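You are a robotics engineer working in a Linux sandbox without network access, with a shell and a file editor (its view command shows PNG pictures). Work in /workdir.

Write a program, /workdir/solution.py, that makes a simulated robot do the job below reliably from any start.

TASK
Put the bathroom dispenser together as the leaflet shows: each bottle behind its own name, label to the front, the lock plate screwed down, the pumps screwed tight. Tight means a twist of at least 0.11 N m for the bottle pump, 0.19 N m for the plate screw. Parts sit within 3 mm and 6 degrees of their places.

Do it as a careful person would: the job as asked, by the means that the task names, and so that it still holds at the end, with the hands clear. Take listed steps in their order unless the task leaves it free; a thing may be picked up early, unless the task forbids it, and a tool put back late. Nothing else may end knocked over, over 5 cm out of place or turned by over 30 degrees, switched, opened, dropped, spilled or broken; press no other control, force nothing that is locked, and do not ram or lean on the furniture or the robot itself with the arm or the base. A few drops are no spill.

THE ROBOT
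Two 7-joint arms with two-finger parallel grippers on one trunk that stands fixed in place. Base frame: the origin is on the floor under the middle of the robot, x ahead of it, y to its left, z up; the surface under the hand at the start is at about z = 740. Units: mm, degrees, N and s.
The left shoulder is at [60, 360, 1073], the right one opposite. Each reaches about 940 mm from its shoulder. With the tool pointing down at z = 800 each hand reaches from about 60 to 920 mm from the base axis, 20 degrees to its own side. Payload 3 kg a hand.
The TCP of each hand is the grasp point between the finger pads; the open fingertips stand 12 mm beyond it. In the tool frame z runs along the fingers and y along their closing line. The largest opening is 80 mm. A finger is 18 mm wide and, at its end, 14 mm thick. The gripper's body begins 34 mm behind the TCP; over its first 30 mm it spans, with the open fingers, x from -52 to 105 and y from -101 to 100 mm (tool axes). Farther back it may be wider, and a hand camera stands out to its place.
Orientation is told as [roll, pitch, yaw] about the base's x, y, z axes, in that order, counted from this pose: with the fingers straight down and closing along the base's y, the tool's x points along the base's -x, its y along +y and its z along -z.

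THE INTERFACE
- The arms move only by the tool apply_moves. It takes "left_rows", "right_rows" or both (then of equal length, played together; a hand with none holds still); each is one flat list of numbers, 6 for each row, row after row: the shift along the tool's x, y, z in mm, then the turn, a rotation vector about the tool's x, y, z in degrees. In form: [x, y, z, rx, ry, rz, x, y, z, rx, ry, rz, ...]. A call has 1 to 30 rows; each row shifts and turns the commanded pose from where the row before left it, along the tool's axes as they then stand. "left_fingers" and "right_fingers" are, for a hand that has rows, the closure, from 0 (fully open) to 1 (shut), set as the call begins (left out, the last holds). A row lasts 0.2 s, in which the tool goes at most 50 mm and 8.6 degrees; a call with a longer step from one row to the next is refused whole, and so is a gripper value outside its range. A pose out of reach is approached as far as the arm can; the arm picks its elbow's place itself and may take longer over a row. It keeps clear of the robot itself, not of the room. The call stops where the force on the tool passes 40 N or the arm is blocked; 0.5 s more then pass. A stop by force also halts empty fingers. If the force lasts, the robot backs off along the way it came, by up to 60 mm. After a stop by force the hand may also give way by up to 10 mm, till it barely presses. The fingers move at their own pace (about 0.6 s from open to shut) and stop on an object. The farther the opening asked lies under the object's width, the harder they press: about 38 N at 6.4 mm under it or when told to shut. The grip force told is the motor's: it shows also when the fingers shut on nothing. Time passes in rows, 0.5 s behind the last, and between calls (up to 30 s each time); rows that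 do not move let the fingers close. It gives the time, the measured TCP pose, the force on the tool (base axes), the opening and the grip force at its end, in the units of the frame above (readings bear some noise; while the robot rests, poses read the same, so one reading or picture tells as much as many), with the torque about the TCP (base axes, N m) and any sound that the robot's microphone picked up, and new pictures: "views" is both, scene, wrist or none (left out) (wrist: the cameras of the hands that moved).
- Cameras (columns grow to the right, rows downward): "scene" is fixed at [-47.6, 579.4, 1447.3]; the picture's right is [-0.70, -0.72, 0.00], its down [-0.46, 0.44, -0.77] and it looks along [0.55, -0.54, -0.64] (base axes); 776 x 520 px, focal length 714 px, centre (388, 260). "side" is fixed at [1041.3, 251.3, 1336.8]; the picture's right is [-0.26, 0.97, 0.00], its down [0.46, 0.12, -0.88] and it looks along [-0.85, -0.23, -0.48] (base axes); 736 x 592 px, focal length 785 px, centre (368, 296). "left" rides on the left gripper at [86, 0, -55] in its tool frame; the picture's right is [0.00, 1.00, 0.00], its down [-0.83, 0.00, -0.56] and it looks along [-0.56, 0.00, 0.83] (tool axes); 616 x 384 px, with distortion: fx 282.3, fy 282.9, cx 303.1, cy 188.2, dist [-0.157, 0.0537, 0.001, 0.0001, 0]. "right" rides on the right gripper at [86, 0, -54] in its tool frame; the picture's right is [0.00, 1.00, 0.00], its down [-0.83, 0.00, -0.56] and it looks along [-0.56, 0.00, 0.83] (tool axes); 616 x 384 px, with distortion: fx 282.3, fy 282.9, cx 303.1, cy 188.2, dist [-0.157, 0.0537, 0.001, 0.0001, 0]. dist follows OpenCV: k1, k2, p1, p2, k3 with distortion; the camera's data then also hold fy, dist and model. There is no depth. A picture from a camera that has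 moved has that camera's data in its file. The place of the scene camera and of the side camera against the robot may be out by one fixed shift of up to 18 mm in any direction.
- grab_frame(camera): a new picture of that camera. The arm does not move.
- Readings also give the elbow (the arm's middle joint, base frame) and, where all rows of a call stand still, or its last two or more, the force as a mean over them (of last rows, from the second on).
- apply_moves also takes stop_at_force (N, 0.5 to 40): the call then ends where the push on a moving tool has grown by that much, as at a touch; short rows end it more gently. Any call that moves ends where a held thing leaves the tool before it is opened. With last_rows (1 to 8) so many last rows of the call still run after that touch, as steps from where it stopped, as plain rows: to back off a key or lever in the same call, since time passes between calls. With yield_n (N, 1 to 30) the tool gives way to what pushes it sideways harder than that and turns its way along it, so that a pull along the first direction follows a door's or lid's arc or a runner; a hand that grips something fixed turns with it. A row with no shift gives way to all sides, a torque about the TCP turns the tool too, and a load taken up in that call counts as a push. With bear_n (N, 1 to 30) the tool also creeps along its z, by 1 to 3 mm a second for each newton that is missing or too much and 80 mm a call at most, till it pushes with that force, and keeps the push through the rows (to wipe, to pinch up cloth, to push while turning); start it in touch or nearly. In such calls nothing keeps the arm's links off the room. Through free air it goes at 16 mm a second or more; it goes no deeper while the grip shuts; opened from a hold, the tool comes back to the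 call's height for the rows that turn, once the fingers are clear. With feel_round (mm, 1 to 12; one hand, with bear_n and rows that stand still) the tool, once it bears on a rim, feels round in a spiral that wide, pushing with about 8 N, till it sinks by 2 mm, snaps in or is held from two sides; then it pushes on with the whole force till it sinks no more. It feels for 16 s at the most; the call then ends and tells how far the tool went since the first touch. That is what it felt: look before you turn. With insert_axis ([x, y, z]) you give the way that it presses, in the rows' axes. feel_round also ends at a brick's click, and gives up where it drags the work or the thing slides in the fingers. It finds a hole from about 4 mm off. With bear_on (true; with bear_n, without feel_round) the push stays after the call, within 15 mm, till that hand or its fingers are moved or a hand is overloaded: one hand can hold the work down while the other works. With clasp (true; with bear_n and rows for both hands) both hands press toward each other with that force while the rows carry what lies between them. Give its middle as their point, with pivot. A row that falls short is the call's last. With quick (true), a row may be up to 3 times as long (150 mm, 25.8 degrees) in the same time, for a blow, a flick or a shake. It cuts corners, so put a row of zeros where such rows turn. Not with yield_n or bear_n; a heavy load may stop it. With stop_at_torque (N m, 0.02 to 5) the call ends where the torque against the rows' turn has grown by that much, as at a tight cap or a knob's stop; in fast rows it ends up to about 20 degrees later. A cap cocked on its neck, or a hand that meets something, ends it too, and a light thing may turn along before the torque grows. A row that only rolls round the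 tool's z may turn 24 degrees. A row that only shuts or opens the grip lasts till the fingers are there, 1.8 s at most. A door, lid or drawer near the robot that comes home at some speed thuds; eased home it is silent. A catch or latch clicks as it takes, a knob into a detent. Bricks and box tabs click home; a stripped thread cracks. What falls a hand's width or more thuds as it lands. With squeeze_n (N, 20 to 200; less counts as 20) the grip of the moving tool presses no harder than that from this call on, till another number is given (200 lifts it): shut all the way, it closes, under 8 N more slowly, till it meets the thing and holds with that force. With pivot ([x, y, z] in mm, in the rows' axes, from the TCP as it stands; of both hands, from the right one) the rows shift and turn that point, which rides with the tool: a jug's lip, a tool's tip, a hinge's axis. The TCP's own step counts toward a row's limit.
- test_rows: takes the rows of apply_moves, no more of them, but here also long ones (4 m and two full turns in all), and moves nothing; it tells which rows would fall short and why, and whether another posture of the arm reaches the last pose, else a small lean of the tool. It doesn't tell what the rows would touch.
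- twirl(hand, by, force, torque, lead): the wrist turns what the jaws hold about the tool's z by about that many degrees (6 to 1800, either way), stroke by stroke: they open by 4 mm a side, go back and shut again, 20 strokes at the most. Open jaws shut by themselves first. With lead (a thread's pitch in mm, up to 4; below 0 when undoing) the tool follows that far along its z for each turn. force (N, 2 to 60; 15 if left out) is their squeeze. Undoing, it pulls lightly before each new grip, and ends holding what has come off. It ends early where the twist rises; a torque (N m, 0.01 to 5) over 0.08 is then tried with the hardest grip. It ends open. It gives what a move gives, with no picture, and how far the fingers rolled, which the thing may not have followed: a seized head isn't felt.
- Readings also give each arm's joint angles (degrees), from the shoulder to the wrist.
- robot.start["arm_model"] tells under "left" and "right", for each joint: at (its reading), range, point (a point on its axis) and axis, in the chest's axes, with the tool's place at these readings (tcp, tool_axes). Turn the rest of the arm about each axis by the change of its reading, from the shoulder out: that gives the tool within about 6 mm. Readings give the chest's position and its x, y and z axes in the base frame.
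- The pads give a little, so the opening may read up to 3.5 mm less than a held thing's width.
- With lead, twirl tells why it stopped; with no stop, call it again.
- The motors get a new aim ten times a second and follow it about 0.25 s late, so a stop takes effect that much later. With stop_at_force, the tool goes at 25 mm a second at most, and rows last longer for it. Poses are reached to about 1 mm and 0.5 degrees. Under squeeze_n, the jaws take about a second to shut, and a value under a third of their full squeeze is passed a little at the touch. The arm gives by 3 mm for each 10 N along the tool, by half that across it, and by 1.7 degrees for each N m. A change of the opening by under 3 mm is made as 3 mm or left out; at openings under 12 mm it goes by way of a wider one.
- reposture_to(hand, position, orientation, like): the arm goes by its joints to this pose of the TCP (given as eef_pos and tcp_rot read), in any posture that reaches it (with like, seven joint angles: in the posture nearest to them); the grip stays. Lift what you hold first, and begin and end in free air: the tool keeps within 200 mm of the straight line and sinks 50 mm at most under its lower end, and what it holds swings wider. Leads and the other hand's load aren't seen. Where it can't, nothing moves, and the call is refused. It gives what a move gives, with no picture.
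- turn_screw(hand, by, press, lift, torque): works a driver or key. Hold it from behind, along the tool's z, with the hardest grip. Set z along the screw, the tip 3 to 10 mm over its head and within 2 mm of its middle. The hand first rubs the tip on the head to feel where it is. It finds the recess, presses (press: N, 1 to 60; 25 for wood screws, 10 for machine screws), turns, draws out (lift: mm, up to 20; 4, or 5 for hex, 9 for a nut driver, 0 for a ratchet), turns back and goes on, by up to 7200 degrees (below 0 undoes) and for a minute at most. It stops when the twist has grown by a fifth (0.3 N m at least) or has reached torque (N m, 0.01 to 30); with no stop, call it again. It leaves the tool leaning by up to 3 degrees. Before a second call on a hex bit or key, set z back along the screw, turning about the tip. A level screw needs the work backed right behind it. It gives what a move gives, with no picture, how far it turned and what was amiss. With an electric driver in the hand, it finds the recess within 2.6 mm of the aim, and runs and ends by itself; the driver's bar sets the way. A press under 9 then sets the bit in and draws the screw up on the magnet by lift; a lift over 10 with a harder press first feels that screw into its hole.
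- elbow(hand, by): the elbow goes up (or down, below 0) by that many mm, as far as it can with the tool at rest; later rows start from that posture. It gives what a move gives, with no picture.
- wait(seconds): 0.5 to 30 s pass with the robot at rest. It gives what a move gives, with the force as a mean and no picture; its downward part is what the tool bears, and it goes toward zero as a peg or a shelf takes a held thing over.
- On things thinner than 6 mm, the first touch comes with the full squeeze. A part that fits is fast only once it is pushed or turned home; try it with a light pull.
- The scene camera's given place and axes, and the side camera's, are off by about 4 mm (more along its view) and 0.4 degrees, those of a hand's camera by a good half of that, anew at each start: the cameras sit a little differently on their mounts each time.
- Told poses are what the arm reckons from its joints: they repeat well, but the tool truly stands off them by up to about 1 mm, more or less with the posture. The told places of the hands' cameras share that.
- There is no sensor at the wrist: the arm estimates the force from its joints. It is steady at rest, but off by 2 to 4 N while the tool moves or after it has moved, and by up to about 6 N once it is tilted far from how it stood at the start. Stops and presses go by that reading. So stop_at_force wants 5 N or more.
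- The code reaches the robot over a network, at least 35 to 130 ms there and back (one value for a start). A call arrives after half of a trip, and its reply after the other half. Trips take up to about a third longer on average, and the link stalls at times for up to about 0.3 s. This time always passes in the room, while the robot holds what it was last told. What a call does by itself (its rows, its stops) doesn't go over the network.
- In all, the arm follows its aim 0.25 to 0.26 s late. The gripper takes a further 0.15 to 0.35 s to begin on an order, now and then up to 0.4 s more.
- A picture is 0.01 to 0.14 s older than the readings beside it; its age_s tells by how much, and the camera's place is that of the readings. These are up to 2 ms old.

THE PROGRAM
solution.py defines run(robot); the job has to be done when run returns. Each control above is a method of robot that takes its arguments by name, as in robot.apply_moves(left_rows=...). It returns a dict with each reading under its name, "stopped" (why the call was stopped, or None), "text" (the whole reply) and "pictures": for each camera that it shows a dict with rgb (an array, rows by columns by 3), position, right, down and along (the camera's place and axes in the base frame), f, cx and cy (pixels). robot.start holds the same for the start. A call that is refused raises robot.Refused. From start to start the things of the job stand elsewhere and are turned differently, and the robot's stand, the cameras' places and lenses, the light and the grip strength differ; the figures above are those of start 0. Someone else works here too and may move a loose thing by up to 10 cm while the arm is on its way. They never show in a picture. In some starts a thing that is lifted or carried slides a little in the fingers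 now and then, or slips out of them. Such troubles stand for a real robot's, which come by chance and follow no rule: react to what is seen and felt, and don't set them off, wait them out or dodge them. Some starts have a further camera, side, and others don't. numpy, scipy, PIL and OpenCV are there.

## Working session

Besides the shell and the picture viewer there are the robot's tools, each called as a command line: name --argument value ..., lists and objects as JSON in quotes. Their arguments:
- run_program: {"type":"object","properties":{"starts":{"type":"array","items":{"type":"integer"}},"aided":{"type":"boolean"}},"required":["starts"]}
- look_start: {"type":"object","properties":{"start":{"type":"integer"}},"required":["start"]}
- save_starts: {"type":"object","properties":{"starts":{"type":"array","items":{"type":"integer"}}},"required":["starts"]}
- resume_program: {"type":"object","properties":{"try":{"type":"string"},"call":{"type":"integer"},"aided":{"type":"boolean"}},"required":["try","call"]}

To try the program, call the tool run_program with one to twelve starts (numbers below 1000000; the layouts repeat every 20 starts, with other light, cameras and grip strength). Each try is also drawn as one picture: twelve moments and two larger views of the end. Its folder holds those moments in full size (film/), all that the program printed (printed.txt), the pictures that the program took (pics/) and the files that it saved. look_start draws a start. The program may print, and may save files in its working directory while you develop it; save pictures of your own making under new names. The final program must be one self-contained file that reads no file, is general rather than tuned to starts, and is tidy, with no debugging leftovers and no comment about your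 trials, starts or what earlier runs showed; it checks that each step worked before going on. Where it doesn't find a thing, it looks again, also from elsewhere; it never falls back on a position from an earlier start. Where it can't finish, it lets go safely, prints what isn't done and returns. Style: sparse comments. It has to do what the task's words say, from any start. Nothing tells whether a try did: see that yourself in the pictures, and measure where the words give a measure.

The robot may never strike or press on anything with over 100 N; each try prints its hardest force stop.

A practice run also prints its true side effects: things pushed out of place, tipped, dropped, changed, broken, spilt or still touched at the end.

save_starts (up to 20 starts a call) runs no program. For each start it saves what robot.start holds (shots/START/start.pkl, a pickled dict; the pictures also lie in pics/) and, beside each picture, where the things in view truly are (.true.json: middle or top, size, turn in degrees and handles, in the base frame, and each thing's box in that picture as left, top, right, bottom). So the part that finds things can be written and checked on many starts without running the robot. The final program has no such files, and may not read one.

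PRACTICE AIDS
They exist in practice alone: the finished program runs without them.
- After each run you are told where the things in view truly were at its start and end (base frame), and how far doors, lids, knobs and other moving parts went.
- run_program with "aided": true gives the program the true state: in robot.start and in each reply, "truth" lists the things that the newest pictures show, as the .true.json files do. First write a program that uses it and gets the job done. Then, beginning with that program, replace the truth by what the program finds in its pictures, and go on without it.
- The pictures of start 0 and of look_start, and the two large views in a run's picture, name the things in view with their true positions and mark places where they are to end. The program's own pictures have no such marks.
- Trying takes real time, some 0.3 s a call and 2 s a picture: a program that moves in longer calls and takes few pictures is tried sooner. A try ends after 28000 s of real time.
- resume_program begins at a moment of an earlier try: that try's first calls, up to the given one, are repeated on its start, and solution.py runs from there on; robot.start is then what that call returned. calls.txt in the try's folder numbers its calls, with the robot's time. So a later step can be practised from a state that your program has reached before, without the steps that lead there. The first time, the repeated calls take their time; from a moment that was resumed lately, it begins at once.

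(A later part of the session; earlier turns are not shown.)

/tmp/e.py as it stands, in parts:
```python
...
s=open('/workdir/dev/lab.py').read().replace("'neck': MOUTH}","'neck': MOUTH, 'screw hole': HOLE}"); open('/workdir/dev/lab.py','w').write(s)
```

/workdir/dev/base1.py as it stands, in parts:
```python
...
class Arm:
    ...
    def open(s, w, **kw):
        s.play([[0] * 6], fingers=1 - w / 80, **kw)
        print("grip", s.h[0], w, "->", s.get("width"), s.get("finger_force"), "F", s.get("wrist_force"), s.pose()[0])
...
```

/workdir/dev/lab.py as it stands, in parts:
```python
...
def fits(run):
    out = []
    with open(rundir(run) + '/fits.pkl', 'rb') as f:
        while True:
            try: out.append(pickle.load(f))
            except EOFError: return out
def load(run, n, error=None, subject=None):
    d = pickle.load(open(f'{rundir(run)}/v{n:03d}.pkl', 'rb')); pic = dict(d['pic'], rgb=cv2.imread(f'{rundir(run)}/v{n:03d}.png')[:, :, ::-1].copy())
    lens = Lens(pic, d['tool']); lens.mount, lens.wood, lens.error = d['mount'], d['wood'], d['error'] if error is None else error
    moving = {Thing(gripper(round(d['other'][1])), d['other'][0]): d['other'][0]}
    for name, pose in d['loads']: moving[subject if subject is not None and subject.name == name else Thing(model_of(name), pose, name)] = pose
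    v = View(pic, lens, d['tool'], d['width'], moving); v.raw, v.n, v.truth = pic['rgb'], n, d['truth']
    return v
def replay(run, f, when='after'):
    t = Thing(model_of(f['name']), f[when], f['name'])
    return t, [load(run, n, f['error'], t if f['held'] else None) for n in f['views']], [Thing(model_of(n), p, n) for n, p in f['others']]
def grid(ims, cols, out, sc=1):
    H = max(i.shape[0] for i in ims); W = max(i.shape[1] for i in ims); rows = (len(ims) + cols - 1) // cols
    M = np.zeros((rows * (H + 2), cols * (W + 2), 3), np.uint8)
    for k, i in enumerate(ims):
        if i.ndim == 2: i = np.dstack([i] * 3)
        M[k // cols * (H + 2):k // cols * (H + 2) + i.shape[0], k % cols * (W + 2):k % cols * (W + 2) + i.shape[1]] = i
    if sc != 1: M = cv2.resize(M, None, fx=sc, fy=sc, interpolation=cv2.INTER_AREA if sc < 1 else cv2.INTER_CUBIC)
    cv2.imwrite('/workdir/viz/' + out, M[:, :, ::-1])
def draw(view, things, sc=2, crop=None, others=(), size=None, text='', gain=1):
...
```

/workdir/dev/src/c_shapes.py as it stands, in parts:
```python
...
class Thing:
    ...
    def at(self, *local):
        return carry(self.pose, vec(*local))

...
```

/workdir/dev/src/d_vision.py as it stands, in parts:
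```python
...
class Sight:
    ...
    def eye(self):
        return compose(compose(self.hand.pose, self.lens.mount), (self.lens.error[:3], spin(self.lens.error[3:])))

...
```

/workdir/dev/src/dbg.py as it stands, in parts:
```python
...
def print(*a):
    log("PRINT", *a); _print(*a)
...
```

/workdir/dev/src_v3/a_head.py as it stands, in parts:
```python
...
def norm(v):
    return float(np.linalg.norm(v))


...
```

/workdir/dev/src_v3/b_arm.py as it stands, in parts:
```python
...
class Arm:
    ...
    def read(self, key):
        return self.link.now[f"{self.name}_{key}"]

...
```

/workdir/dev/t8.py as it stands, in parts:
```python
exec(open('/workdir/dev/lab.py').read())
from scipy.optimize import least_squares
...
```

```bash
cd /workdir; awk '/# take_driver/{f=1} f' runs/025_start26/log.txt | grep -v " view \|fit lock\|settle" | cut -c1-170 | head -120
```

```text
 429 # take_driver right call 284
 429 # find screwdriver call 284
 432   fit screwdrive m0.82 v77 [379.3  92.1 768.5] yaw -90.6 tilt 92.7 d [ 0.5 -0.5 -0. ] 0.9  | err   0.3   0.2  -1.3 tyaw 0 tilt 0
 432 # fetch screwdriver  call 286
 432 # find screwdriver call 286
 434   fit screwdrive m0.85 v78 [379.1  92.2 768.4] yaw -90.5 tilt 92.8 d [-0.2  0.1 -0.1] 0.1  | err   0.2   0.4  -1.5 tyaw 0 tilt 0
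 434   plan screwdriver ('3.00', 'left', np.int64(2), 'yaw -91') 0.1s
 434 # pick screwdriver  call 288
 439   fit screwdrive m0.88 v79 [379.2  92.  768.1] yaw -90.5 tilt 92.9 d [ 0.1 -0.2 -0.4] 0.2  | err   0.4   0.2  -2.2 tyaw 0 tilt 0
 441   fit screwdrive m0.79 v80 [379.   91.4 767.5] yaw -90.3 tilt 92.9 d [-0.2 -0.6 -0.6] 0.2  | err   0.6  -0.5  -2.7 tyaw 0 tilt 0
 444   sink -> False l [379.1  -0.6 766.2] [-0.3, 20.0, -90.0] F [-0.3, -0.3, -0.5] Tz -0.15 w 49.7
 446   close_on -> None l [379.1  -0.7 766.1] [-0.1, 20.0, -90.1] F [-1.2, -0.7, 0.0] Tz -0.08 w 26.5
 449 # hand_over screwdriver  call 298
 459   fit screwdrive m0.73 v81 [ 478.6 -108.4 1051.7] yaw 89.3 tilt 127.2 d [-0.7 -0.2  0.8] 0.6 HELD | err  -0.5  -4.2  -2.0 tyaw -180 tilt 34
 462   sink -> False r [ 477.6 -134.6 1071.6] [52.8, -0.2, -0.1] F [1.5, 1.3, 1.5] Tz 0.1 w 55.9
 463   fit screwdrive m0.70 v82 [ 479.2 -107.7 1051. ] yaw 89.2 tilt 126.9 d [ 0.7  0.6 -0.7] 0.3 HELD | err   0.4  -3.1  -2.3 tyaw -180 tilt 34
 466   sink -> False r [ 479.5  -85.  1035.2] [52.8, -0.2, -0.6] F [3.6, 3.0, 4.8] Tz 0.25 w 55.9
 468   close_on -> None r [ 479.6  -85.4 1035.4] [52.8, -0.6, -0.6] F [3.0, 2.7, 5.5] Tz 0.19 w 29.1
 475 # drive screw call 310
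 482   fit screwdrive m0.77 v83 [ 561.3  -71.9 1105.8] yaw 77.3 tilt 178.8 d [0.5 0.3 0.7] 0.8 HELD | err   1.3   3.5   2.8 tyaw 7 tilt 87
 485    down [0.2 0.3 2. ] [  3.2  -0.3 175.6]
 485  r [ 566.6  -70.9 1064.7] [0.1, -0.6, 167.3] F [-0.3, -1.4, 10.1] Tz -0.01 w 29.1
 490    turned [ 0.2  0.7 -0.8] 886.3191522232535 | err  -1.3  -0.5   1.2 tyaw -10 tilt 0
 490  r [ 568.9  -71.2 1061.9] [0.1, -0.7, -17.9] F [-1.1, -0.6, 8.7] Tz 0.08 w 29.1
 491 lifted r [ 568.4  -70.9 1069.6] [0.0, -0.7, -17.7] F [0.8, 0.1, 1.6] Tz -0.06 w 29.1
 494   fit screwdrive m0.80 v84 [ 568.7  -70.3 1098.3] yaw 77.1 tilt 178.3 d [0.1 0.1 0.2] 0.2 HELD | err   2.5   3.6   3.3 tyaw 12 tilt 86
 499    down [-0.9 -0.1  1.2] [  3.9  -0.3 175.3]
 499  r [ 568.   -71.8 1064.9] [0.1, -1.6, 167.5] F [-0.3, 0.0, 10.8] Tz 0.11 w 29.1
 504    turned [-0.3  0.2 -1.2] 887.072888997215 | err  -1.0  -0.5   2.3 tyaw -101 tilt 0
 504  r [ 570.2  -71.4 1062.4] [-0.1, -0.5, -17.9] F [-0.1, 0.4, 6.0] Tz -0.09 w 29.1
 505 lifted r [ 569.8  -71.5 1069.7] [-0.1, -0.5, -17.9] F [1.3, -0.6, 0.2] Tz -0.23 w 29.1
 508   fit screwdrive m0.81 v85 [ 569.4  -71.  1098.4] yaw 77.3 tilt 178.2 d [0.  0.1 0.1] 0.1 HELD | err   2.3   3.8   3.4 tyaw 15 tilt 86
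 513    down [-0.3  0.2  0.3] [  4.3  -0.3 175.2]
 513  r [ 567.2  -72.1 1064.6] [-0.2, -1.4, 167.3] F [0.3, -0.1, 8.3] Tz 0.12 w 29.1
 518    turned [0.  2.7 0.2] 889.2589169763448 | err  -1.4  -0.4   3.1 tyaw 136 tilt 0
 518  r [ 568.9  -69.8 1064.5] [0.3, -0.9, -17.5] F [0.3, -0.6, 10.5] Tz -0.06 w 29.1
 519 lifted r [ 568.8  -72.2 1071.1] [0.2, -0.8, -17.5] F [0.7, -0.2, 1.3] Tz -0.05 w 29.1
 522   fit screwdrive m0.82 v86 [ 568.9  -70.3 1100.5] yaw 77.0 tilt 178.0 d [0.1 0.  0.1] 0.1 HELD | err   2.3   3.4   2.5 tyaw 18 tilt 86
 526    down [-0.6 -0.6 -2. ] [  4.4   0.  175.1]
 526  r [ 566.   -72.4 1064.4] [-0.2, -1.1, 167.1] F [1.7, -0.4, 8.1] Tz 0.07 w 29.1
 531    turned [-0.4  2.6 -2.1] 889.150705929049 | err  -1.3  -0.5   5.3 tyaw 55 tilt 0
 531  r [ 567.9  -69.4 1064.3] [0.1, -1.2, -17.5] F [0.9, 1.7, 8.5] Tz 0.04 w 29.1
 532 lifted r [ 568.4  -71.  1071.8] [-0.3, -1.1, -17.8] F [0.5, 0.4, 1.2] Tz 0.0 w 29.1
 536   fit screwdrive m0.79 v87 [ 568.6  -70.2 1100. ] yaw 77.1 tilt 177.8 d [-0.  0. -0.] 0.0 HELD | err   2.0   4.0   3.1 tyaw 17 tilt 86
 540    down [ 0.   0.4 -2.1] [  4.5  -0.1 175.1]
 540  r [ 565.7  -70.6 1064.2] [-0.1, -0.8, 167.2] F [1.4, -0.6, 7.5] Tz 0.06 w 29.1
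 545    turned [-0.2  0.1 -4.3] 886.8366660844455 | err  -1.2  -0.1   5.2 tyaw -36 tilt 0
 545  r [ 569.   -69.5 1062. ] [-0.6, -1.2, -18.1] F [1.0, -0.2, 7.2] Tz -0.02 w 29.1
 546 lifted r [ 568.5  -70.3 1069.8] [-0.4, -1.2, -18.1] F [1.4, 0.6, 1.4] Tz -0.15 w 29.1
 549   fit screwdrive m0.79 v88 [ 568.2  -70.6 1098.6] yaw 77.1 tilt 177.6 d [-0.  0. -0.] 0.0 HELD | err   2.1   3.9   2.7 tyaw 21 tilt 86
 554    down [ 0.3 -0.3 -0. ] [  4.5  -0.1 175.2]
 554  r [ 567.  -72. 1064.] [-0.1, -1.1, 167.1] F [1.4, -0.7, 9.9] Tz -0.01 w 28.9
 559    turned [ 1.1  0.1 -2.1] 886.6909620727492 | err  -1.1  -0.6   3.8 tyaw -121 tilt 0
 559  r [ 568.8  -70.6 1061.9] [-0.2, -1.6, -18.0] F [1.9, -1.1, 5.7] Tz -0.03 w 28.9
 560 lifted r [ 568.6  -72.  1070.8] [-0.2, -1.1, -18.1] F [2.2, -1.1, 2.6] Tz -0.04 w 28.9
 564   fit screwdrive m0.78 v89 [ 568.4  -69.2 1099.8] yaw 77.1 tilt 177.0 d [-0.4  0.1 -0. ] 0.6 HELD | err   2.2   4.4   2.9 tyaw 23 tilt 86
 568    down [-0.8 -0.5 -0. ] [  6.2   0.  175.1]
 568  r [ 565.8  -71.1 1063.9] [0.1, -1.6, 167.1] F [-0.3, 0.0, 8.6] Tz 0.04 w 28.9
 573    turned [-1.1  2.2 -0.1] 888.6023250772206 | err  -1.1  -0.2   3.7 tyaw -146 tilt 0
 573  r [ 569.5  -69.9 1063.8] [0.0, -1.1, -17.8] F [0.6, -0.5, 8.6] Tz -0.1 w 28.9
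 574 lifted r [ 568.4  -71.4 1070.8] [-0.2, -1.7, -17.8] F [2.0, -0.4, 0.6] Tz -0.14 w 28.9
 578   fit screwdrive m0.80 v90 [ 567.8  -69.8 1099.8] yaw 76.8 tilt 176.4 d [ 0.1 -0.   0. ] 0.1 HELD | err   1.7   3.7   3.0 tyaw 30 tilt 86
 582    down [ 0.1  0.3 -1.9] [  6.    0.  175.1]
 582  r [ 566.   -70.2 1063.9] [0.1, -1.3, 167.2] F [-0.7, -0.2, 9.3] Tz 0.14 w 28.9
 587    turned [ 0.1 -0.2 -4.3] 886.2847402032523 | err  -1.2  -0.2   5.6 tyaw 147 tilt 0
 587  r [ 568.   -70.5 1061.5] [-0.3, -2.0, -17.7] F [1.0, 0.3, 4.7] Tz 0.05 w 29.1
 588 lifted r [ 567.9  -70.4 1069.7] [-0.2, -1.9, -17.7] F [1.6, 0.5, 0.1] Tz -0.03 w 28.9
 591   fit screwdrive m0.81 v91 [ 566.9  -69.  1098.9] yaw 77.1 tilt 176.3 d [-0.1  0.   0. ] 0.1 HELD | err   2.0   3.4   3.1 tyaw 30 tilt 86
 596    down [-0.2 -1.   0.1] [  6.3  -0.  175.1]
 596  r [ 566.5  -72.7 1063.6] [-0.2, -1.7, 167.1] F [-0.1, -0.4, 8.1] Tz 0.06 w 28.9
 600    turned [-0.7  1.6 -0.1] 888.2105092516448 | err  -1.1  -0.3   3.3 tyaw 36 tilt 0
 600  r [ 568.3  -70.7 1063.4] [0.2, -1.6, -17.7] F [1.0, 0.1, 10.1] Tz 0.01 w 28.9
 602 lifted r [ 569.   -71.6 1069. ] [-0.2, -1.7, -17.7] F [0.9, -1.0, 0.7] Tz -0.04 w 28.9
 605   fit screwdrive m0.80 v92 [ 568.   -70.7 1098.1] yaw 77.2 tilt 176.3 d [-0.1  0.   0. ] 0.3 HELD | err   2.2   3.9   3.3 tyaw 31 tilt 86
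 610    down [ 0.4 -0.1 -2. ] [  7.1   0.2 175. ]
 610  r [ 568.3  -71.2 1063.4] [0.0, -2.3, 167.3] F [0.4, -0.3, 8.4] Tz 0.03 w 28.9
 615    turned [-1.   2.2 -2.1] 888.0799438616748 | err  -1.1  -0.3   5.2 tyaw -25 tilt 0
 615  r [ 569.7  -70.8 1063.2] [0.2, -1.3, -17.8] F [0.9, 1.0, 8.7] Tz -0.04 w 28.9
 616 lifted r [ 570.1  -72.  1069.9] [-0.3, -1.5, -17.8] F [2.4, 0.8, 0.2] Tz -0.07 w 28.9
 619   fit screwdrive m0.80 v93 [ 568.1  -71.3 1099.2] yaw 77.1 tilt 176.1 d [-0.  0.  0.] 0.1 HELD | err   1.7   3.5   3.4 tyaw 34 tilt 86
 623    down [ 0.6 -0.6 -2.1] [  7.3   0.3 175. ]
 623  r [ 568.1  -71.8 1063.1] [-0.1, -2.3, 167.2] F [0.6, -1.3, 9.8] Tz 0.05 w 28.9
 628    turned [ 0.1 -0.1 -4.1] 886.0030696606482 | err  -1.3  -0.3   5.1 tyaw -103 tilt 0
 628  r [ 569.   -70.5 1061.1] [-0.5, -2.1, -17.4] F [1.7, 0.8, 5.9] Tz 0.06 w 29.1
 630 lifted r [ 568.9  -70.7 1069.8] [-0.5, -2.0, -17.4] F [1.3, 0.8, 0.6] Tz -0.11 w 28.9
 633   fit screwdrive m0.78 v94 [ 567.9  -70.1 1098.5] yaw 77.5 tilt 175.9 d [-0.2  0.1 -0.1] 0.2 HELD | err   1.6   4.0   2.7 tyaw 32 tilt 86
 637    down [ 0.1 -0.1 -0.6] [  7.6   0.3 175. ]
 637  r [ 567.6  -70.8 1062.6] [0.0, -2.3, 167.2] F [0.1, -0.3, 8.0] Tz 0.14 w 28.9
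 642    turned [-0.2  1.9 -0.7] 887.3132445207543 | err  -1.0  -0.1   4.0 tyaw 147 tilt 0
 642  r [ 568.7  -70.5 1062.5] [0.2, -2.1, -17.5] F [1.4, 0.6, 8.6] Tz -0.05 w 28.9
 644 lifted r [ 567.9  -70.5 1069.9] [-0.3, -2.3, -17.4] F [0.2, -2.0, -1.0] Tz 0.03 w 28.9
 647   fit screwdrive m0.77 v95 [ 566.6  -69.3 1098.2] yaw 77.1 tilt 175.5 d [ 0.3 -0.1  0.3] 0.2 HELD | err   2.0   3.4   2.5 tyaw 35 tilt 86
 652    down [-0.1 -0.2 -1.5] [  7.4   0.6 174.8]
 652  r [ 567.1  -71.7 1062.7] [-0.3, -2.2, 167.2] F [-0.8, -1.4, 8.2] Tz -0.06 w 28.9
 657    turned [-0.8  2.2 -1.7] 887.5943418080576 | err  -1.1  -0.3   5.3 tyaw 46 tilt 0
 657  r [ 569.5  -69.9 1062.5] [-0.2, -1.6, -17.8] F [1.5, 0.3, 8.5] Tz 0.09 w 28.9
 658 lifted r [ 569.4  -70.3 1069.3] [-0.6, -1.9, -17.7] F [2.5, 0.0, 2.2] Tz 0.02 w 28.9
 661   fit screwdrive m0.77 v96 [ 568.1  -69.  1098.4] yaw 76.9 tilt 175.7 d [-0.2  0.1 -0.2] 0.2 HELD | err   1.9   4.2   2.7 tyaw 31 tilt 86
 666    down [-0.4 -0.7 -2.3] [  7.9   0.7 174.9]
 666  r [ 566.7  -71.8 1062.4] [-0.3, -2.3, 167.2] F [-0.2, -1.1, 8.3] Tz 0.08 w 28.9
 671    turned [ 0.  -0.1 -5.5] 884.1435428639661 | err  -1.1  -0.1   5.6 tyaw -23 tilt 0
 671  r [ 569.   -69.7 1059.2] [-0.8, -2.4, -17.4] F [0.5, -1.3, 10.0] Tz 0.07 w 28.9
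 672 lifted r [ 567.9  -70.1 1066.5] [-0.6, -2.4, -17.5] F [0.5, -0.4, -0.1] Tz -0.04 w 28.9
 675   fit screwdrive m0.79 v97 [ 568.4  -69.6 1095.6] yaw 77.5 tilt 175.6 d [0.1 0.  0.1] 0.2 HELD | err   1.2   3.8   2.9 tyaw 34 tilt 86
 680    down [ 1.7 -0.  -2.2] [  7.8   1.2 174.8]
 680  r [ 567.3  -70.4 1058.9] [-0.3, -1.7, 167.2] F [3.0, -1.0, 7.7] Tz 0.0 w 28.9
 684    turned [ 1.   0.1 -2.4] 883.7339604835051 | err  -1.0  -0.2   2.1 tyaw -101 tilt 0
 684  r [ 568.9  -71.9 1058.7] [-0.1, -2.5, -17.6] F [1.8, 0.5, 7.6] Tz -0.02 w 28.9
 686 lifted r [ 568.1  -71.1 1065.1] [-0.6, -2.2, -17.6] F [0.3, 0.6, 0.4] Tz -0.07 w 28.9
 689   fit screwdrive m0.79 v98 [ 566.8  -67.9 1094.4] yaw 77.3 tilt 175.1 d [-0.1  0.1  0.1] 0.2 HELD | err   1.2   4.3   2.8 tyaw 32 tilt 85
 693    down [ 1.  -0.3 -2.1] [  8.4   1.4 174.6]
 693  r [ 567.2  -71.7 1058.5] [-0.7, -2.2, 167.0] F [1.2, -0.5, 8.3] Tz 0.0 w 28.9
 698    turned [ 1.4 -0.3 -2.4] 883.3740735009598 | err  -1.0  -0.0   2.7 tyaw 80 tilt 0
 698  r [ 569.1  -71.  1058.2] [-0.5, -2.9, -18.1] F [0.4, -0.8, 9.1] Tz 0.06 w 28.9
 700 lifted r [ 568.7  -71.3 1064.6] [-0.7, -2.0, -18.0] F [1.2, -1.2, 0.0] Tz 0.12 w 28.9
 703   fit screwdrive m0.81 v99 [ 566.9  -69.6 1093.6] yaw 77.1 tilt 174.8 d [-0.1  0.   0.3] 0.4 HELD | err   2.0   4.1   3.0 tyaw 36 tilt 86
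 708    down [-1.8 -0.5  1.2] [  9.6   1.  174.3]
 708  r [ 566.8  -71.8 1061.1] [-0.3, -3.4, 167.3] F [2.4, -0.6, 9.3] Tz 0.01 w 28.9
 712    turned [-1.3  1.8  1. ] 886.3425114038196 | err  -1.2  -0.2   2.4 tyaw -101 tilt 0
 712  r [ 569.   -69.3 1060.9] [-0.6, -2.4, -17.6] F [1.9, 1.2, 7.3] Tz 0.01 w 28.9
```

```bash
cd /workdir; awk '/# insert_screw/{f=1} /# take_driver/{f=0} f' runs/025_start26/log.txt | grep -v " view \|settle\|# \(find\|fetch\|pick\|hover\|withdraw\)" | cut -c1-135 | awk 'NR>22' | head -28; awk '/# drive/{f=1} f' runs/025_start26/log.txt | grep "fit lock" | head -4 | cut -c1-135; grep -n "out of reach" runs/025_start26/log.txt | head -2 | cut -c1-200; grep -l turn_screw dev/e*.py; SC=5 SIZE=300x300 COLS=4 RAW=1 AT="(0,0,204)" python3 - <<'E'
exec(open('/workdir/dev/lab.py').read())
F=fits('025_start26'); ims=[]
for n in (83,84,90,97):
    f=[f for f in F if n in f['views'] and f['name']=='screwdriver'][-1]
    t,vs,o=replay('025_start26',f)
    ims.append(draw(vs[0],[t] if n==90 else [],sc=6,crop=t.at(0,0,204),size=(260,300),text=str(n)))
grid(ims,4,'m1.png')
E
```

```text
 343   fit screw      m0.18 v58 [375.9 134.1 770.3] yaw 3.2 tilt 0.0 d [-2.8 -0.3  0. ] 0.1  | err  -2.1  -0.9   0.3 tyaw 0 tilt 0
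 352 # spot screw   call 231
 352   fit screw      m0.48 v59,60,61 [381.6 137.  770.3] yaw 1.8 tilt 0.0 d [2.1 2.5 0. ] 1.8  | err   3.6   2.0   0.3 tyaw 0 tilt 0
 352   fit screw      m0.07 v59,60,61 [382.3 193.8 770.3] yaw 0.2 tilt 0.0 d [ 2.9 -0.8  0. ] 0.2  | err   4.3  58.8   0.3 tyaw 0 tilt 
 352   fit screw      m0.53 v59,60,61 [389.5  28.7 755.1] yaw 83.3 tilt 77.8 d [-4.1 -2.1 -0.4] 11.3  | err  10.6 -114.1  -8.6 tyaw 0 t
 352   fit screw      m0.51 v59,60,61 [388.2  16.  755.5] yaw 94.6 tilt 78.0 d [-2.4 -1.3  0. ] 10.6  | err  10.8 -126.8  -8.1 tyaw 0 t
 352   fit screw      m0.45 v59,60,61 [389.4  23.  755.2] yaw -78.8 tilt 77.8 d [-5.7 -0.3 -0.3] 18.8  | err   9.9 -104.3  -8.5 tyaw 0 
 355   fit screw      m0.00 v62 [385.  137.3 770.3] yaw 1.9 tilt 0.0 d [3.4 0.3 0. ] 0.1  | err   7.0   2.3   0.3 tyaw 0 tilt 0
 364 # spot screw   call 239
 364   fit screw      m0.71 v63,64,65 [378.8 134.1 770.3] yaw 2.7 tilt 0.0 d [-0.6 -0.4  0. ] 2.7  | err   0.8  -0.9   0.3 tyaw 0 tilt 
 364   fit screw      m0.12 v63,64,65 [565.  172.  886.3] yaw -0.0 tilt 0.0 d [ 0.8 -0.3  0. ] 0.0  | err 187.0  37.0 116.3 tyaw 0 tilt
 364   fit screw      m0.20 v63,64,65 [562.8 -70.7 886.3] yaw 0.2 tilt 0.0 d [-1.5  1.1  0. ] 0.2  | err   0.8   1.3   0.3 tyaw -11 til
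 364   fit screw      m0.00 v63,64,65 [481.2 -42.5 755.2] yaw 116.2 tilt 77.7 d [ 0.3  5.6 -0.3] 3.8  | err -77.4  22.5 -124.5 tyaw -11
 364   fit screw      m0.59 v63,64,65 [482.1 -40.7 755. ] yaw 86.8 tilt 77.6 d [ 1.2 -0.2 -0.5] 9.2  | err -80.4  23.5 -124.7 tyaw -11 
 364   fit screw      m0.58 v63,64,65 [388.3 125.6 755.5] yaw -0.6 tilt 78.0 d [1.9 5.7 0. ] 0.6  | err   2.5  -9.3  -8.2 tyaw 0 tilt 0
 367   fit screw      m0.42 v66 [378.6 134.5 770.3] yaw 2.6 tilt 0.0 d [-0.2  0.4  0. ] 0.1  | err   0.6  -0.5   0.3 tyaw 0 tilt 0
 380 # spot screw   call 247
 380   fit screw      m0.46 v67,68,69 [379.  134.6 770.3] yaw -1.1 tilt 0.0 d [-0.4  0.   0. ] 1.1  | err   1.0  -0.4   0.3 tyaw 0 tilt
 380   fit screw      m0.15 v67,68,69 [381.2 199.  770.3] yaw 1.3 tilt 0.0 d [1.7 4.5 0. ] 1.3  | err   3.2  64.0   0.3 tyaw 0 tilt 0
 380   fit screw      m0.09 v67,68,69 [561.1 170.4 886.3] yaw 0.2 tilt 0.0 d [-3.1 -1.8  0. ] 0.2  | err 183.1  35.4 116.3 tyaw 0 tilt 
 380   fit screw      m0.46 v67,68,69 [463.5 154.4 755.9] yaw 7.0 tilt 77.8 d [-1.  -2.6  0.4] 17.0  | err  77.8  18.4  -7.8 tyaw 0 til
 380   fit screw      m0.45 v67,68,69 [453.7 153.1 755.3] yaw 178.4 tilt 77.6 d [-0.3 -3.9 -0.2] 22.4  | err  83.5  17.9  -8.4 tyaw 0 t
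 380   fit screw      m0.44 v67,68,69 [448.5 154.  755.4] yaw 173.6 tilt 77.6 d [ 2.  -3.  -0.1] 17.6  | err  78.2  18.1  -8.3 tyaw 0 t
 384   fit screw      m0.65 v70 [379.  134.4 770.3] yaw -0.8 tilt 0.0 d [ 0.  -0.2  0. ] 0.3  | err   1.0  -0.6   0.3 tyaw 0 tilt 0
 384   plan screw ('1.65', 'left', np.int64(0), 'yaw -1') 1.8s
 392   fit screw      m0.89 v71 [378.5 134.3 770.3] yaw -0.2 tilt 0.0 d [-0.5 -0.1  0. ] 0.6  | err   0.5  -0.7   0.3 tyaw 0 tilt 0
 394   fit screw      m0.93 v72 [379.1 133.9 770.3] yaw -0.3 tilt 0.0 d [ 0.6 -0.4  0. ] 0.1  | err   1.1  -1.1   0.3 tyaw 0 tilt 0
 399   sink -> False l [378.4 133.7 778.9] [0.2, 0.3, -0.5] F [-0.5, -1.4, 0.3] Tz 0.01 w 19.8
 482   fit lock plate m0.94 v83 [567.2  50.9 872.3] yaw 1.3 tilt 0.0 d [1.9 1.9 0. ] 1.8  | err   0.2  -0.1  -0.2 tyaw 1 tilt 0
 494   fit lock plate m0.96 v84 [567.6  50.9 872.3] yaw 1.3 tilt 0.0 d [0.4 0.  0. ] 0.1  | err   0.6  -0.1  -0.2 tyaw 1 tilt 0
 508   fit lock plate m0.92 v85 [567.3  50.9 872.3] yaw 1.2 tilt 0.0 d [-0.3  0.   0. ] 0.0  | err   0.3  -0.1  -0.2 tyaw 1 tilt 0
 522   fit lock plate m0.92 v86 [567.2  50.9 872.3] yaw 1.3 tilt 0.0 d [-0.1 -0.   0. ] 0.1  | err   0.2  -0.1  -0.2 tyaw 1 tilt 0
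722: 977    >> right hand out of reach, approached as far as the arm can: row 1 (row 1: the arm is stretched; short by 4.0 mm and 2.0 degrees)
723: 977 PRINT Trying again: the right arm was stopped: out of reach.
```

View /workdir/viz/m1.png

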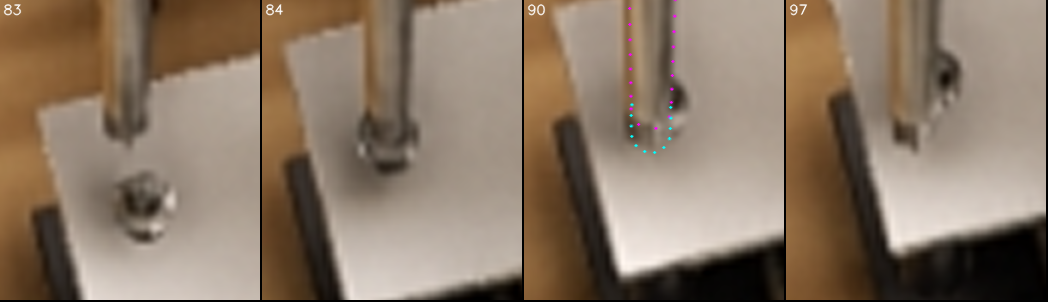

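```bash
cd /workdir; python3 - <<'E'
exec(open('/workdir/dev/lab.py').read())
F=[f for f in fits('025_start26') if f['name']=='screw']; ims=[]
def add(n,near,outl=False):
    f=min([f for f in F if n in f['views']],key=lambda f:norm(f['after'][0][:2]-near))
    t,vs,o=replay('025_start26',f); v=[v for v in vs if v.n==n][0]
    ims.append(draw(v,[t] if outl else [],sc=5,crop=t.middle,size=(170,170),text='%d %.2f d%d'%(n,f['match'],norm(v.eye[0]-t.p))))
for n in (58,59,60,62,66,70): add(n,(378,135))
add(59,(389,28),1); add(63,(482,-41),1); add(67,(463,154),1); add(63,(563,-71)); add(64,(563,-71)); add(72,(378,135))
grid(ims,6,'m1.png')
E
```

```text
(no output)
```

View /workdir/viz/m1.png

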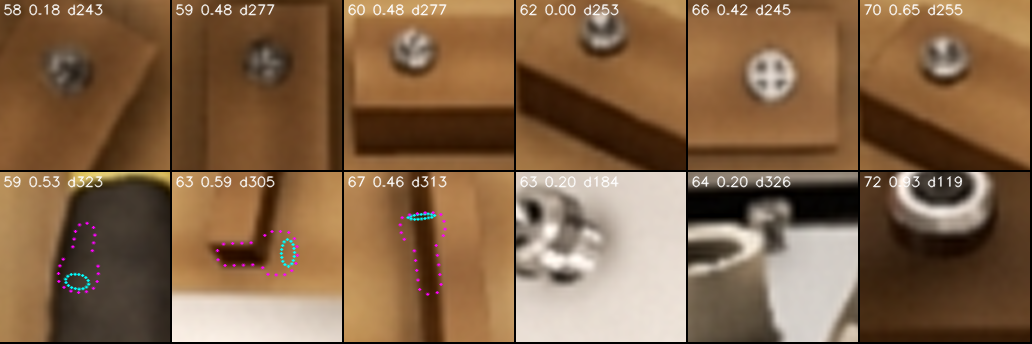

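```bash
cd /workdir; awk '/# insert_screw/{f=1} /# take_driver/{f=0} f' runs/025_start26/log.txt | grep "HELD\|screw hole\|lower\|went\|fit lock\|close_on" | cut -c1-128 | awk '!(/HELD/ && NR%2)' | head -32; grep -n "turn_screw" -r runs/0*/solution.py | cut -c1-200 | head -5
```

```text
 307   close_on -> None r [379.  195.1 779.5] [0.0, -0.2, 3.9] F [1.0, -2.1, 2.4] Tz 0.09 w 7.5
 313   fit screw      m0.83 v54 [563.3 -71.7 933.3] yaw 0.1 tilt 0.0 d [-0.6 -0.1 -0. ] 0.0 HELD | err   0.3   0.3   0.3 tyaw -9
 313   fit lock plate m0.93 v54 [563.9  50.2 872.3] yaw -0.0 tilt 0.0 d [ 0.1 -0.3  0. ] 0.1  | err  -0.1   0.2  -0.2 tyaw 0 til
 317   fit screw      m0.94 v55 [564.2 -72.3 897.7] yaw 0.1 tilt 0.3 d [ 0.2 -0.1 -0.1] 0.3 HELD | err   1.2  -0.3   0.7 tyaw -9
 317   fit lock plate m0.95 v55 [564.4  50.3 872.3] yaw 0.0 tilt 0.0 d [0.5 0.1 0. ] 0.0  | err   0.4   0.3  -0.2 tyaw 0 tilt 0
 321   fit screw      m0.92 v56 [564.2 -71.2 898.5] yaw 0.1 tilt 0.0 d [-0. -0. -0.] 0.0 HELD | err   0.2  -0.2   0.5 tyaw -9 ti
 321   fit screw hole m1.00 v56 [564.2 -71.8 877.3] yaw 0.0 tilt 0.0 d [-0.1 -0.1  0. ] 0.0  | err   0.2  -0.8 -13.2 tyaw -9 til
 326   lower -> 0.9 r [564.7 -72.5 896.1] [0.0, 0.0, -0.4] F [0.4, -2.9, 3.2] Tz 0.12 w 7.5
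 400   close_on -> None l [378.4 133.8 779. ] [0.2, 0.3, -0.5] F [-0.5, -1.3, 0.4] Tz -0.02 w 7.8
 406   fit screw      m0.82 v73 [565.3 172.  933.1] yaw -0.1 tilt 1.5 d [ 0.8 -0.1 -1.2] 1.6 HELD | err   2.1  -1.0  -0.9 tyaw 8
 406   fit lock plate m0.94 v73 [564.6  49.  872.3] yaw -0.6 tilt 0.0 d [ 0.4 -1.2  0. ] 0.6  | err   0.6  -1.0  -0.2 tyaw -1 ti
 410   fit screw      m0.91 v74 [565.8 171.2 898. ] yaw -0.5 tilt 0.1 d [ 0.1 -0.  -0. ] 0.0 HELD | err   0.8  -0.8   1.0 tyaw 7
 410   fit lock plate m0.93 v74 [564.6  48.9 872.3] yaw -0.5 tilt 0.0 d [ 0.  -0.2  0. ] 0.1  | err   0.6  -1.1  -0.2 tyaw -1 ti
 412   fit screw      m0.89 v75 [566.4 171.2 897.7] yaw -0.5 tilt 1.3 d [ 0.5 -0.  -0.4] 1.3 HELD | err   1.2  -0.8   0.7 tyaw 7
 412   fit screw hole m1.00 v75 [566.3 171.  877.3] yaw 0.0 tilt 0.0 d [0.6 0.1 0. ] 0.0  | err   1.3  -1.0 -12.2 tyaw 7 tilt 1
 418   lower -> 1.4 l [565.9 170.8 896.4] [0.4, 0.2, -0.5] F [-0.9, -1.7, 0.2] Tz -0.13 w 7.8
 423    >> the left tool went since the first touch: [-0.2, 1.1, 0.1]
 424   lower -> 1.2 l [565.7 172.2 896.2] [0.1, -0.4, -0.9] F [-0.6, -1.6, 0.2] Tz -0.07 w 7.8
runs/007_start6/solution.py:80:            R.tool("turn_screw", by=3600, press=10, lift=4, torque=0.35)
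runs/009_start6/solution.py:87:            R.tool("turn_screw", by=3600, press=10, lift=4, torque=0.35)
```

```bash
cd /workdir; grep "rooms" runs/025_start26/log.txt; awk '/# drive/{n++} n==2' runs/025_start26/log.txt | grep " view \|>>" | cut -c1-170 | sed -n '1,2p;$p'; awk '/# drive/{n++} n==2' runs/025_start26/log.txt | grep "down\|turned" | cut -c1-100 | tail -8;  python3 -c "
import pickle; s=pickle.load(open('shots/6/start.pkl','rb')); print(s['arm_model']['right']['range'])"; tail -3 runs/025_start26/calls.txt | cut -c1-200
```

```text
 429 rooms [[np.float64(62.541621216355146), np.float64(59.58568561937432)], [np.float64(71.49885887515724), np.float64(54.1537899791325)]]
 757 rooms [[np.float64(63.87994405234676), np.float64(59.36583501533501)], [np.float64(71.49883838106268), np.float64(53.63695928866659)]]
 761  view 103 right [ 560.1  175.  1075.1] [-0.3, -4.0, -175.8] q [  31   41   25   60  -13   84 -132] elb [ 268 -194 1262]
 773  view 104 right [ 562.   175.6 1068.3] [1.1, 4.5, -175.5] q [  30   36   26   70  -20   75 -128] elb [ 256 -204 1283]
 978    >> right hand out of reach, approached as far as the arm can: row 1 (row 1: the arm is stretched; short by 8.0 mm and 0.0 degrees)
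 919    down [-1.5 -1.9 -1.5] [ 44.5  -0.9 167.5]
 924    turned [-6.5  1.9 -3.8] 879.1331193329881 | err  -1.6   1.0  -1.1 tyaw -57 tilt 0
 934    down [0.7 1.5 0.8] [ 54.2  -1.5 164. ]
 939    turned [-8.5 -1.9 -0.6] 880.566469591771 | err  -2.8  -0.8  -2.9 tyaw -55 tilt 0
 949    down [-1.6 -0.4 -0.4] [ 52.6   1.3 164.1]
 954    turned [-5.7 -1.  -2. ] 880.5684460536165 | err  -2.9  -1.2  -1.4 tyaw -87 tilt 0
 964    down [-2.  -0.8 -0. ] [ 56.5   2.4 162.5]
 969    turned [-5.3 -1.  -1.5] 881.0882487821632 | err  -1.1  -0.0  -1.4 tyaw -97 tilt 0
[[-164.0, 164.0], [-99.0, 99.0], [-164.0, 164.0], [6.0, 174.0], [-164.0, 164.0], [-33.0, 179.0], [-209.0, 119.0]]
617 976.2 s apply_moves
618 977.2 s apply_moves
619 978.0 s apply_moves
```

```bash
cd /workdir; sed -n 66,86p runs/007_start6/solution.py | cut -c1-170; grep -i -A1 "turn_screw\|turned\|recess" runs/007_start6/printed.txt runs/009_start6/printed.txt | cut -c14-330 | head -24
```

```text
        return pic
    def T(s, name, show=True):
        out = [t for t in s.last["truth"] if name in t["name"]]
        if show:
            for t in out: print("   truth", t["name"], t["centre"], t["yaw"], t["tilt"], t["foot_top_z"])
        return out
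def run(robot):
    b = Bot(robot); L, R = b.L, b.R
    tip = V(0, -2.6, 176)
    for k, S in enumerate([V(559, -72, 886), V(563, 172, 886)]):
        Rr = ori(0, 0, 60)
        R.go(S + V(0, 0, 40) - Rr @ tip, Rr)
        R.go(S + V(0, 0, 5) - Rr @ tip, Rr, still=2); R.shot(f"over{k}")
        for i in range(3):
            R.tool("turn_screw", by=3600, press=10, lift=4, torque=0.35)
            print({k: v for k, v in b.last.items() if not k.startswith(("left_", "right_", "chest", "truth", "text"))})
            b.T("plate screw"); b.T("driver"); b.T("holder")
            if b.last["stopped"]: break
        R.shot(f"done{k}")
        R.up(50)
t6/printed.txt:   >> turned: 0.0
t6/printed.txt:   >> stopped: the bit has found no recess
t6/printed.txt:turn_screw r [ 567.8  -77.1 1053.2] [3.2, -0.5, 115.7] F [0.2, 0.4, -0.9] T [0.03, -0.04, 0.15] w 29.0 q [  6   9  24 110  -3  65 -84] t 252.7
t6/printed.txt:{'stopped': 'the bit has found no recess', 'time': 252.7, 'stops so far': '1, the hardest at 40 N', 'turned': 0.0, 'pictures': {}}
t6/printed.txt-   truth plate screw [550.0, 170.0, 878.0] -84.0 0 [870.0, 886.0]

t6/printed.txt:   >> turned: 0.0
t6/printed.txt:   >> stopped: the bit has found no recess
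t6/printed.txt:turn_screw r [ 562.2  170.2 1053.3] [0.8, -0.7, 98.8] F [0.5, 0.8, -0.9] T [0.09, 0.18, -0.03] w 29.0 q [ 30  38  25  70 -14  76 -46] t 319.5
t6/printed.txt:{'stopped': 'the bit has found no recess', 'time': 319.5, 'stops so far': '1, the hardest at 40 N', 'turned': 0.0, 'pictures': {}}
t6/printed.txt-   truth plate screw [550.0, 170.0, 878.0] -84.0 0 [870.0, 886.0]

t6/printed.txt:   >> turned: 466.0
t6/printed.txt:turn_screw r [ 544.7  -63.2 1058.8] [-0.2, 0.4, -44.2] F [0.4, 0.9, -2.6] T [0.07, 0.1, -0.02] w 29.0 q [ 17   4  15 115  -1  61  76] t 240.9
t6/printed.txt-   truth plate screw [563.0, 172.0, 878.0] -87.0 0 [870.0, 886.0]

t6/printed.txt:   >> turned: 913.0
t6/printed.txt-   >> stopped: it turns freely and follows no thread
t6/printed.txt:turn_screw r [ 541.4  -59.2 1059.3] [-0.2, 0.5, -24.5] F [0.4, 0.6, -2.8] T [-0.01, 0.09, -0.19] w 29.0 q [ 20   4  12 115  -1  61  57] t 295.0
t6/printed.txt-   truth plate screw [563.0, 172.0, 878.0] -87.0 0 [870.0, 886.0]

t6/printed.txt:   >> turned: 443.0
t6/printed.txt-   >> stopped: it turns freely and follows no thread
t6/printed.txt:turn_screw r [ 554.7  172.2 1058.6] [-0.4, 0.9, -33.2] F [-0.6, 0.9, -3.9] T [0.0, -0.13, 0.05] w 29.0 q [44 35  4 70 -2 76 81] t 338.8
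```

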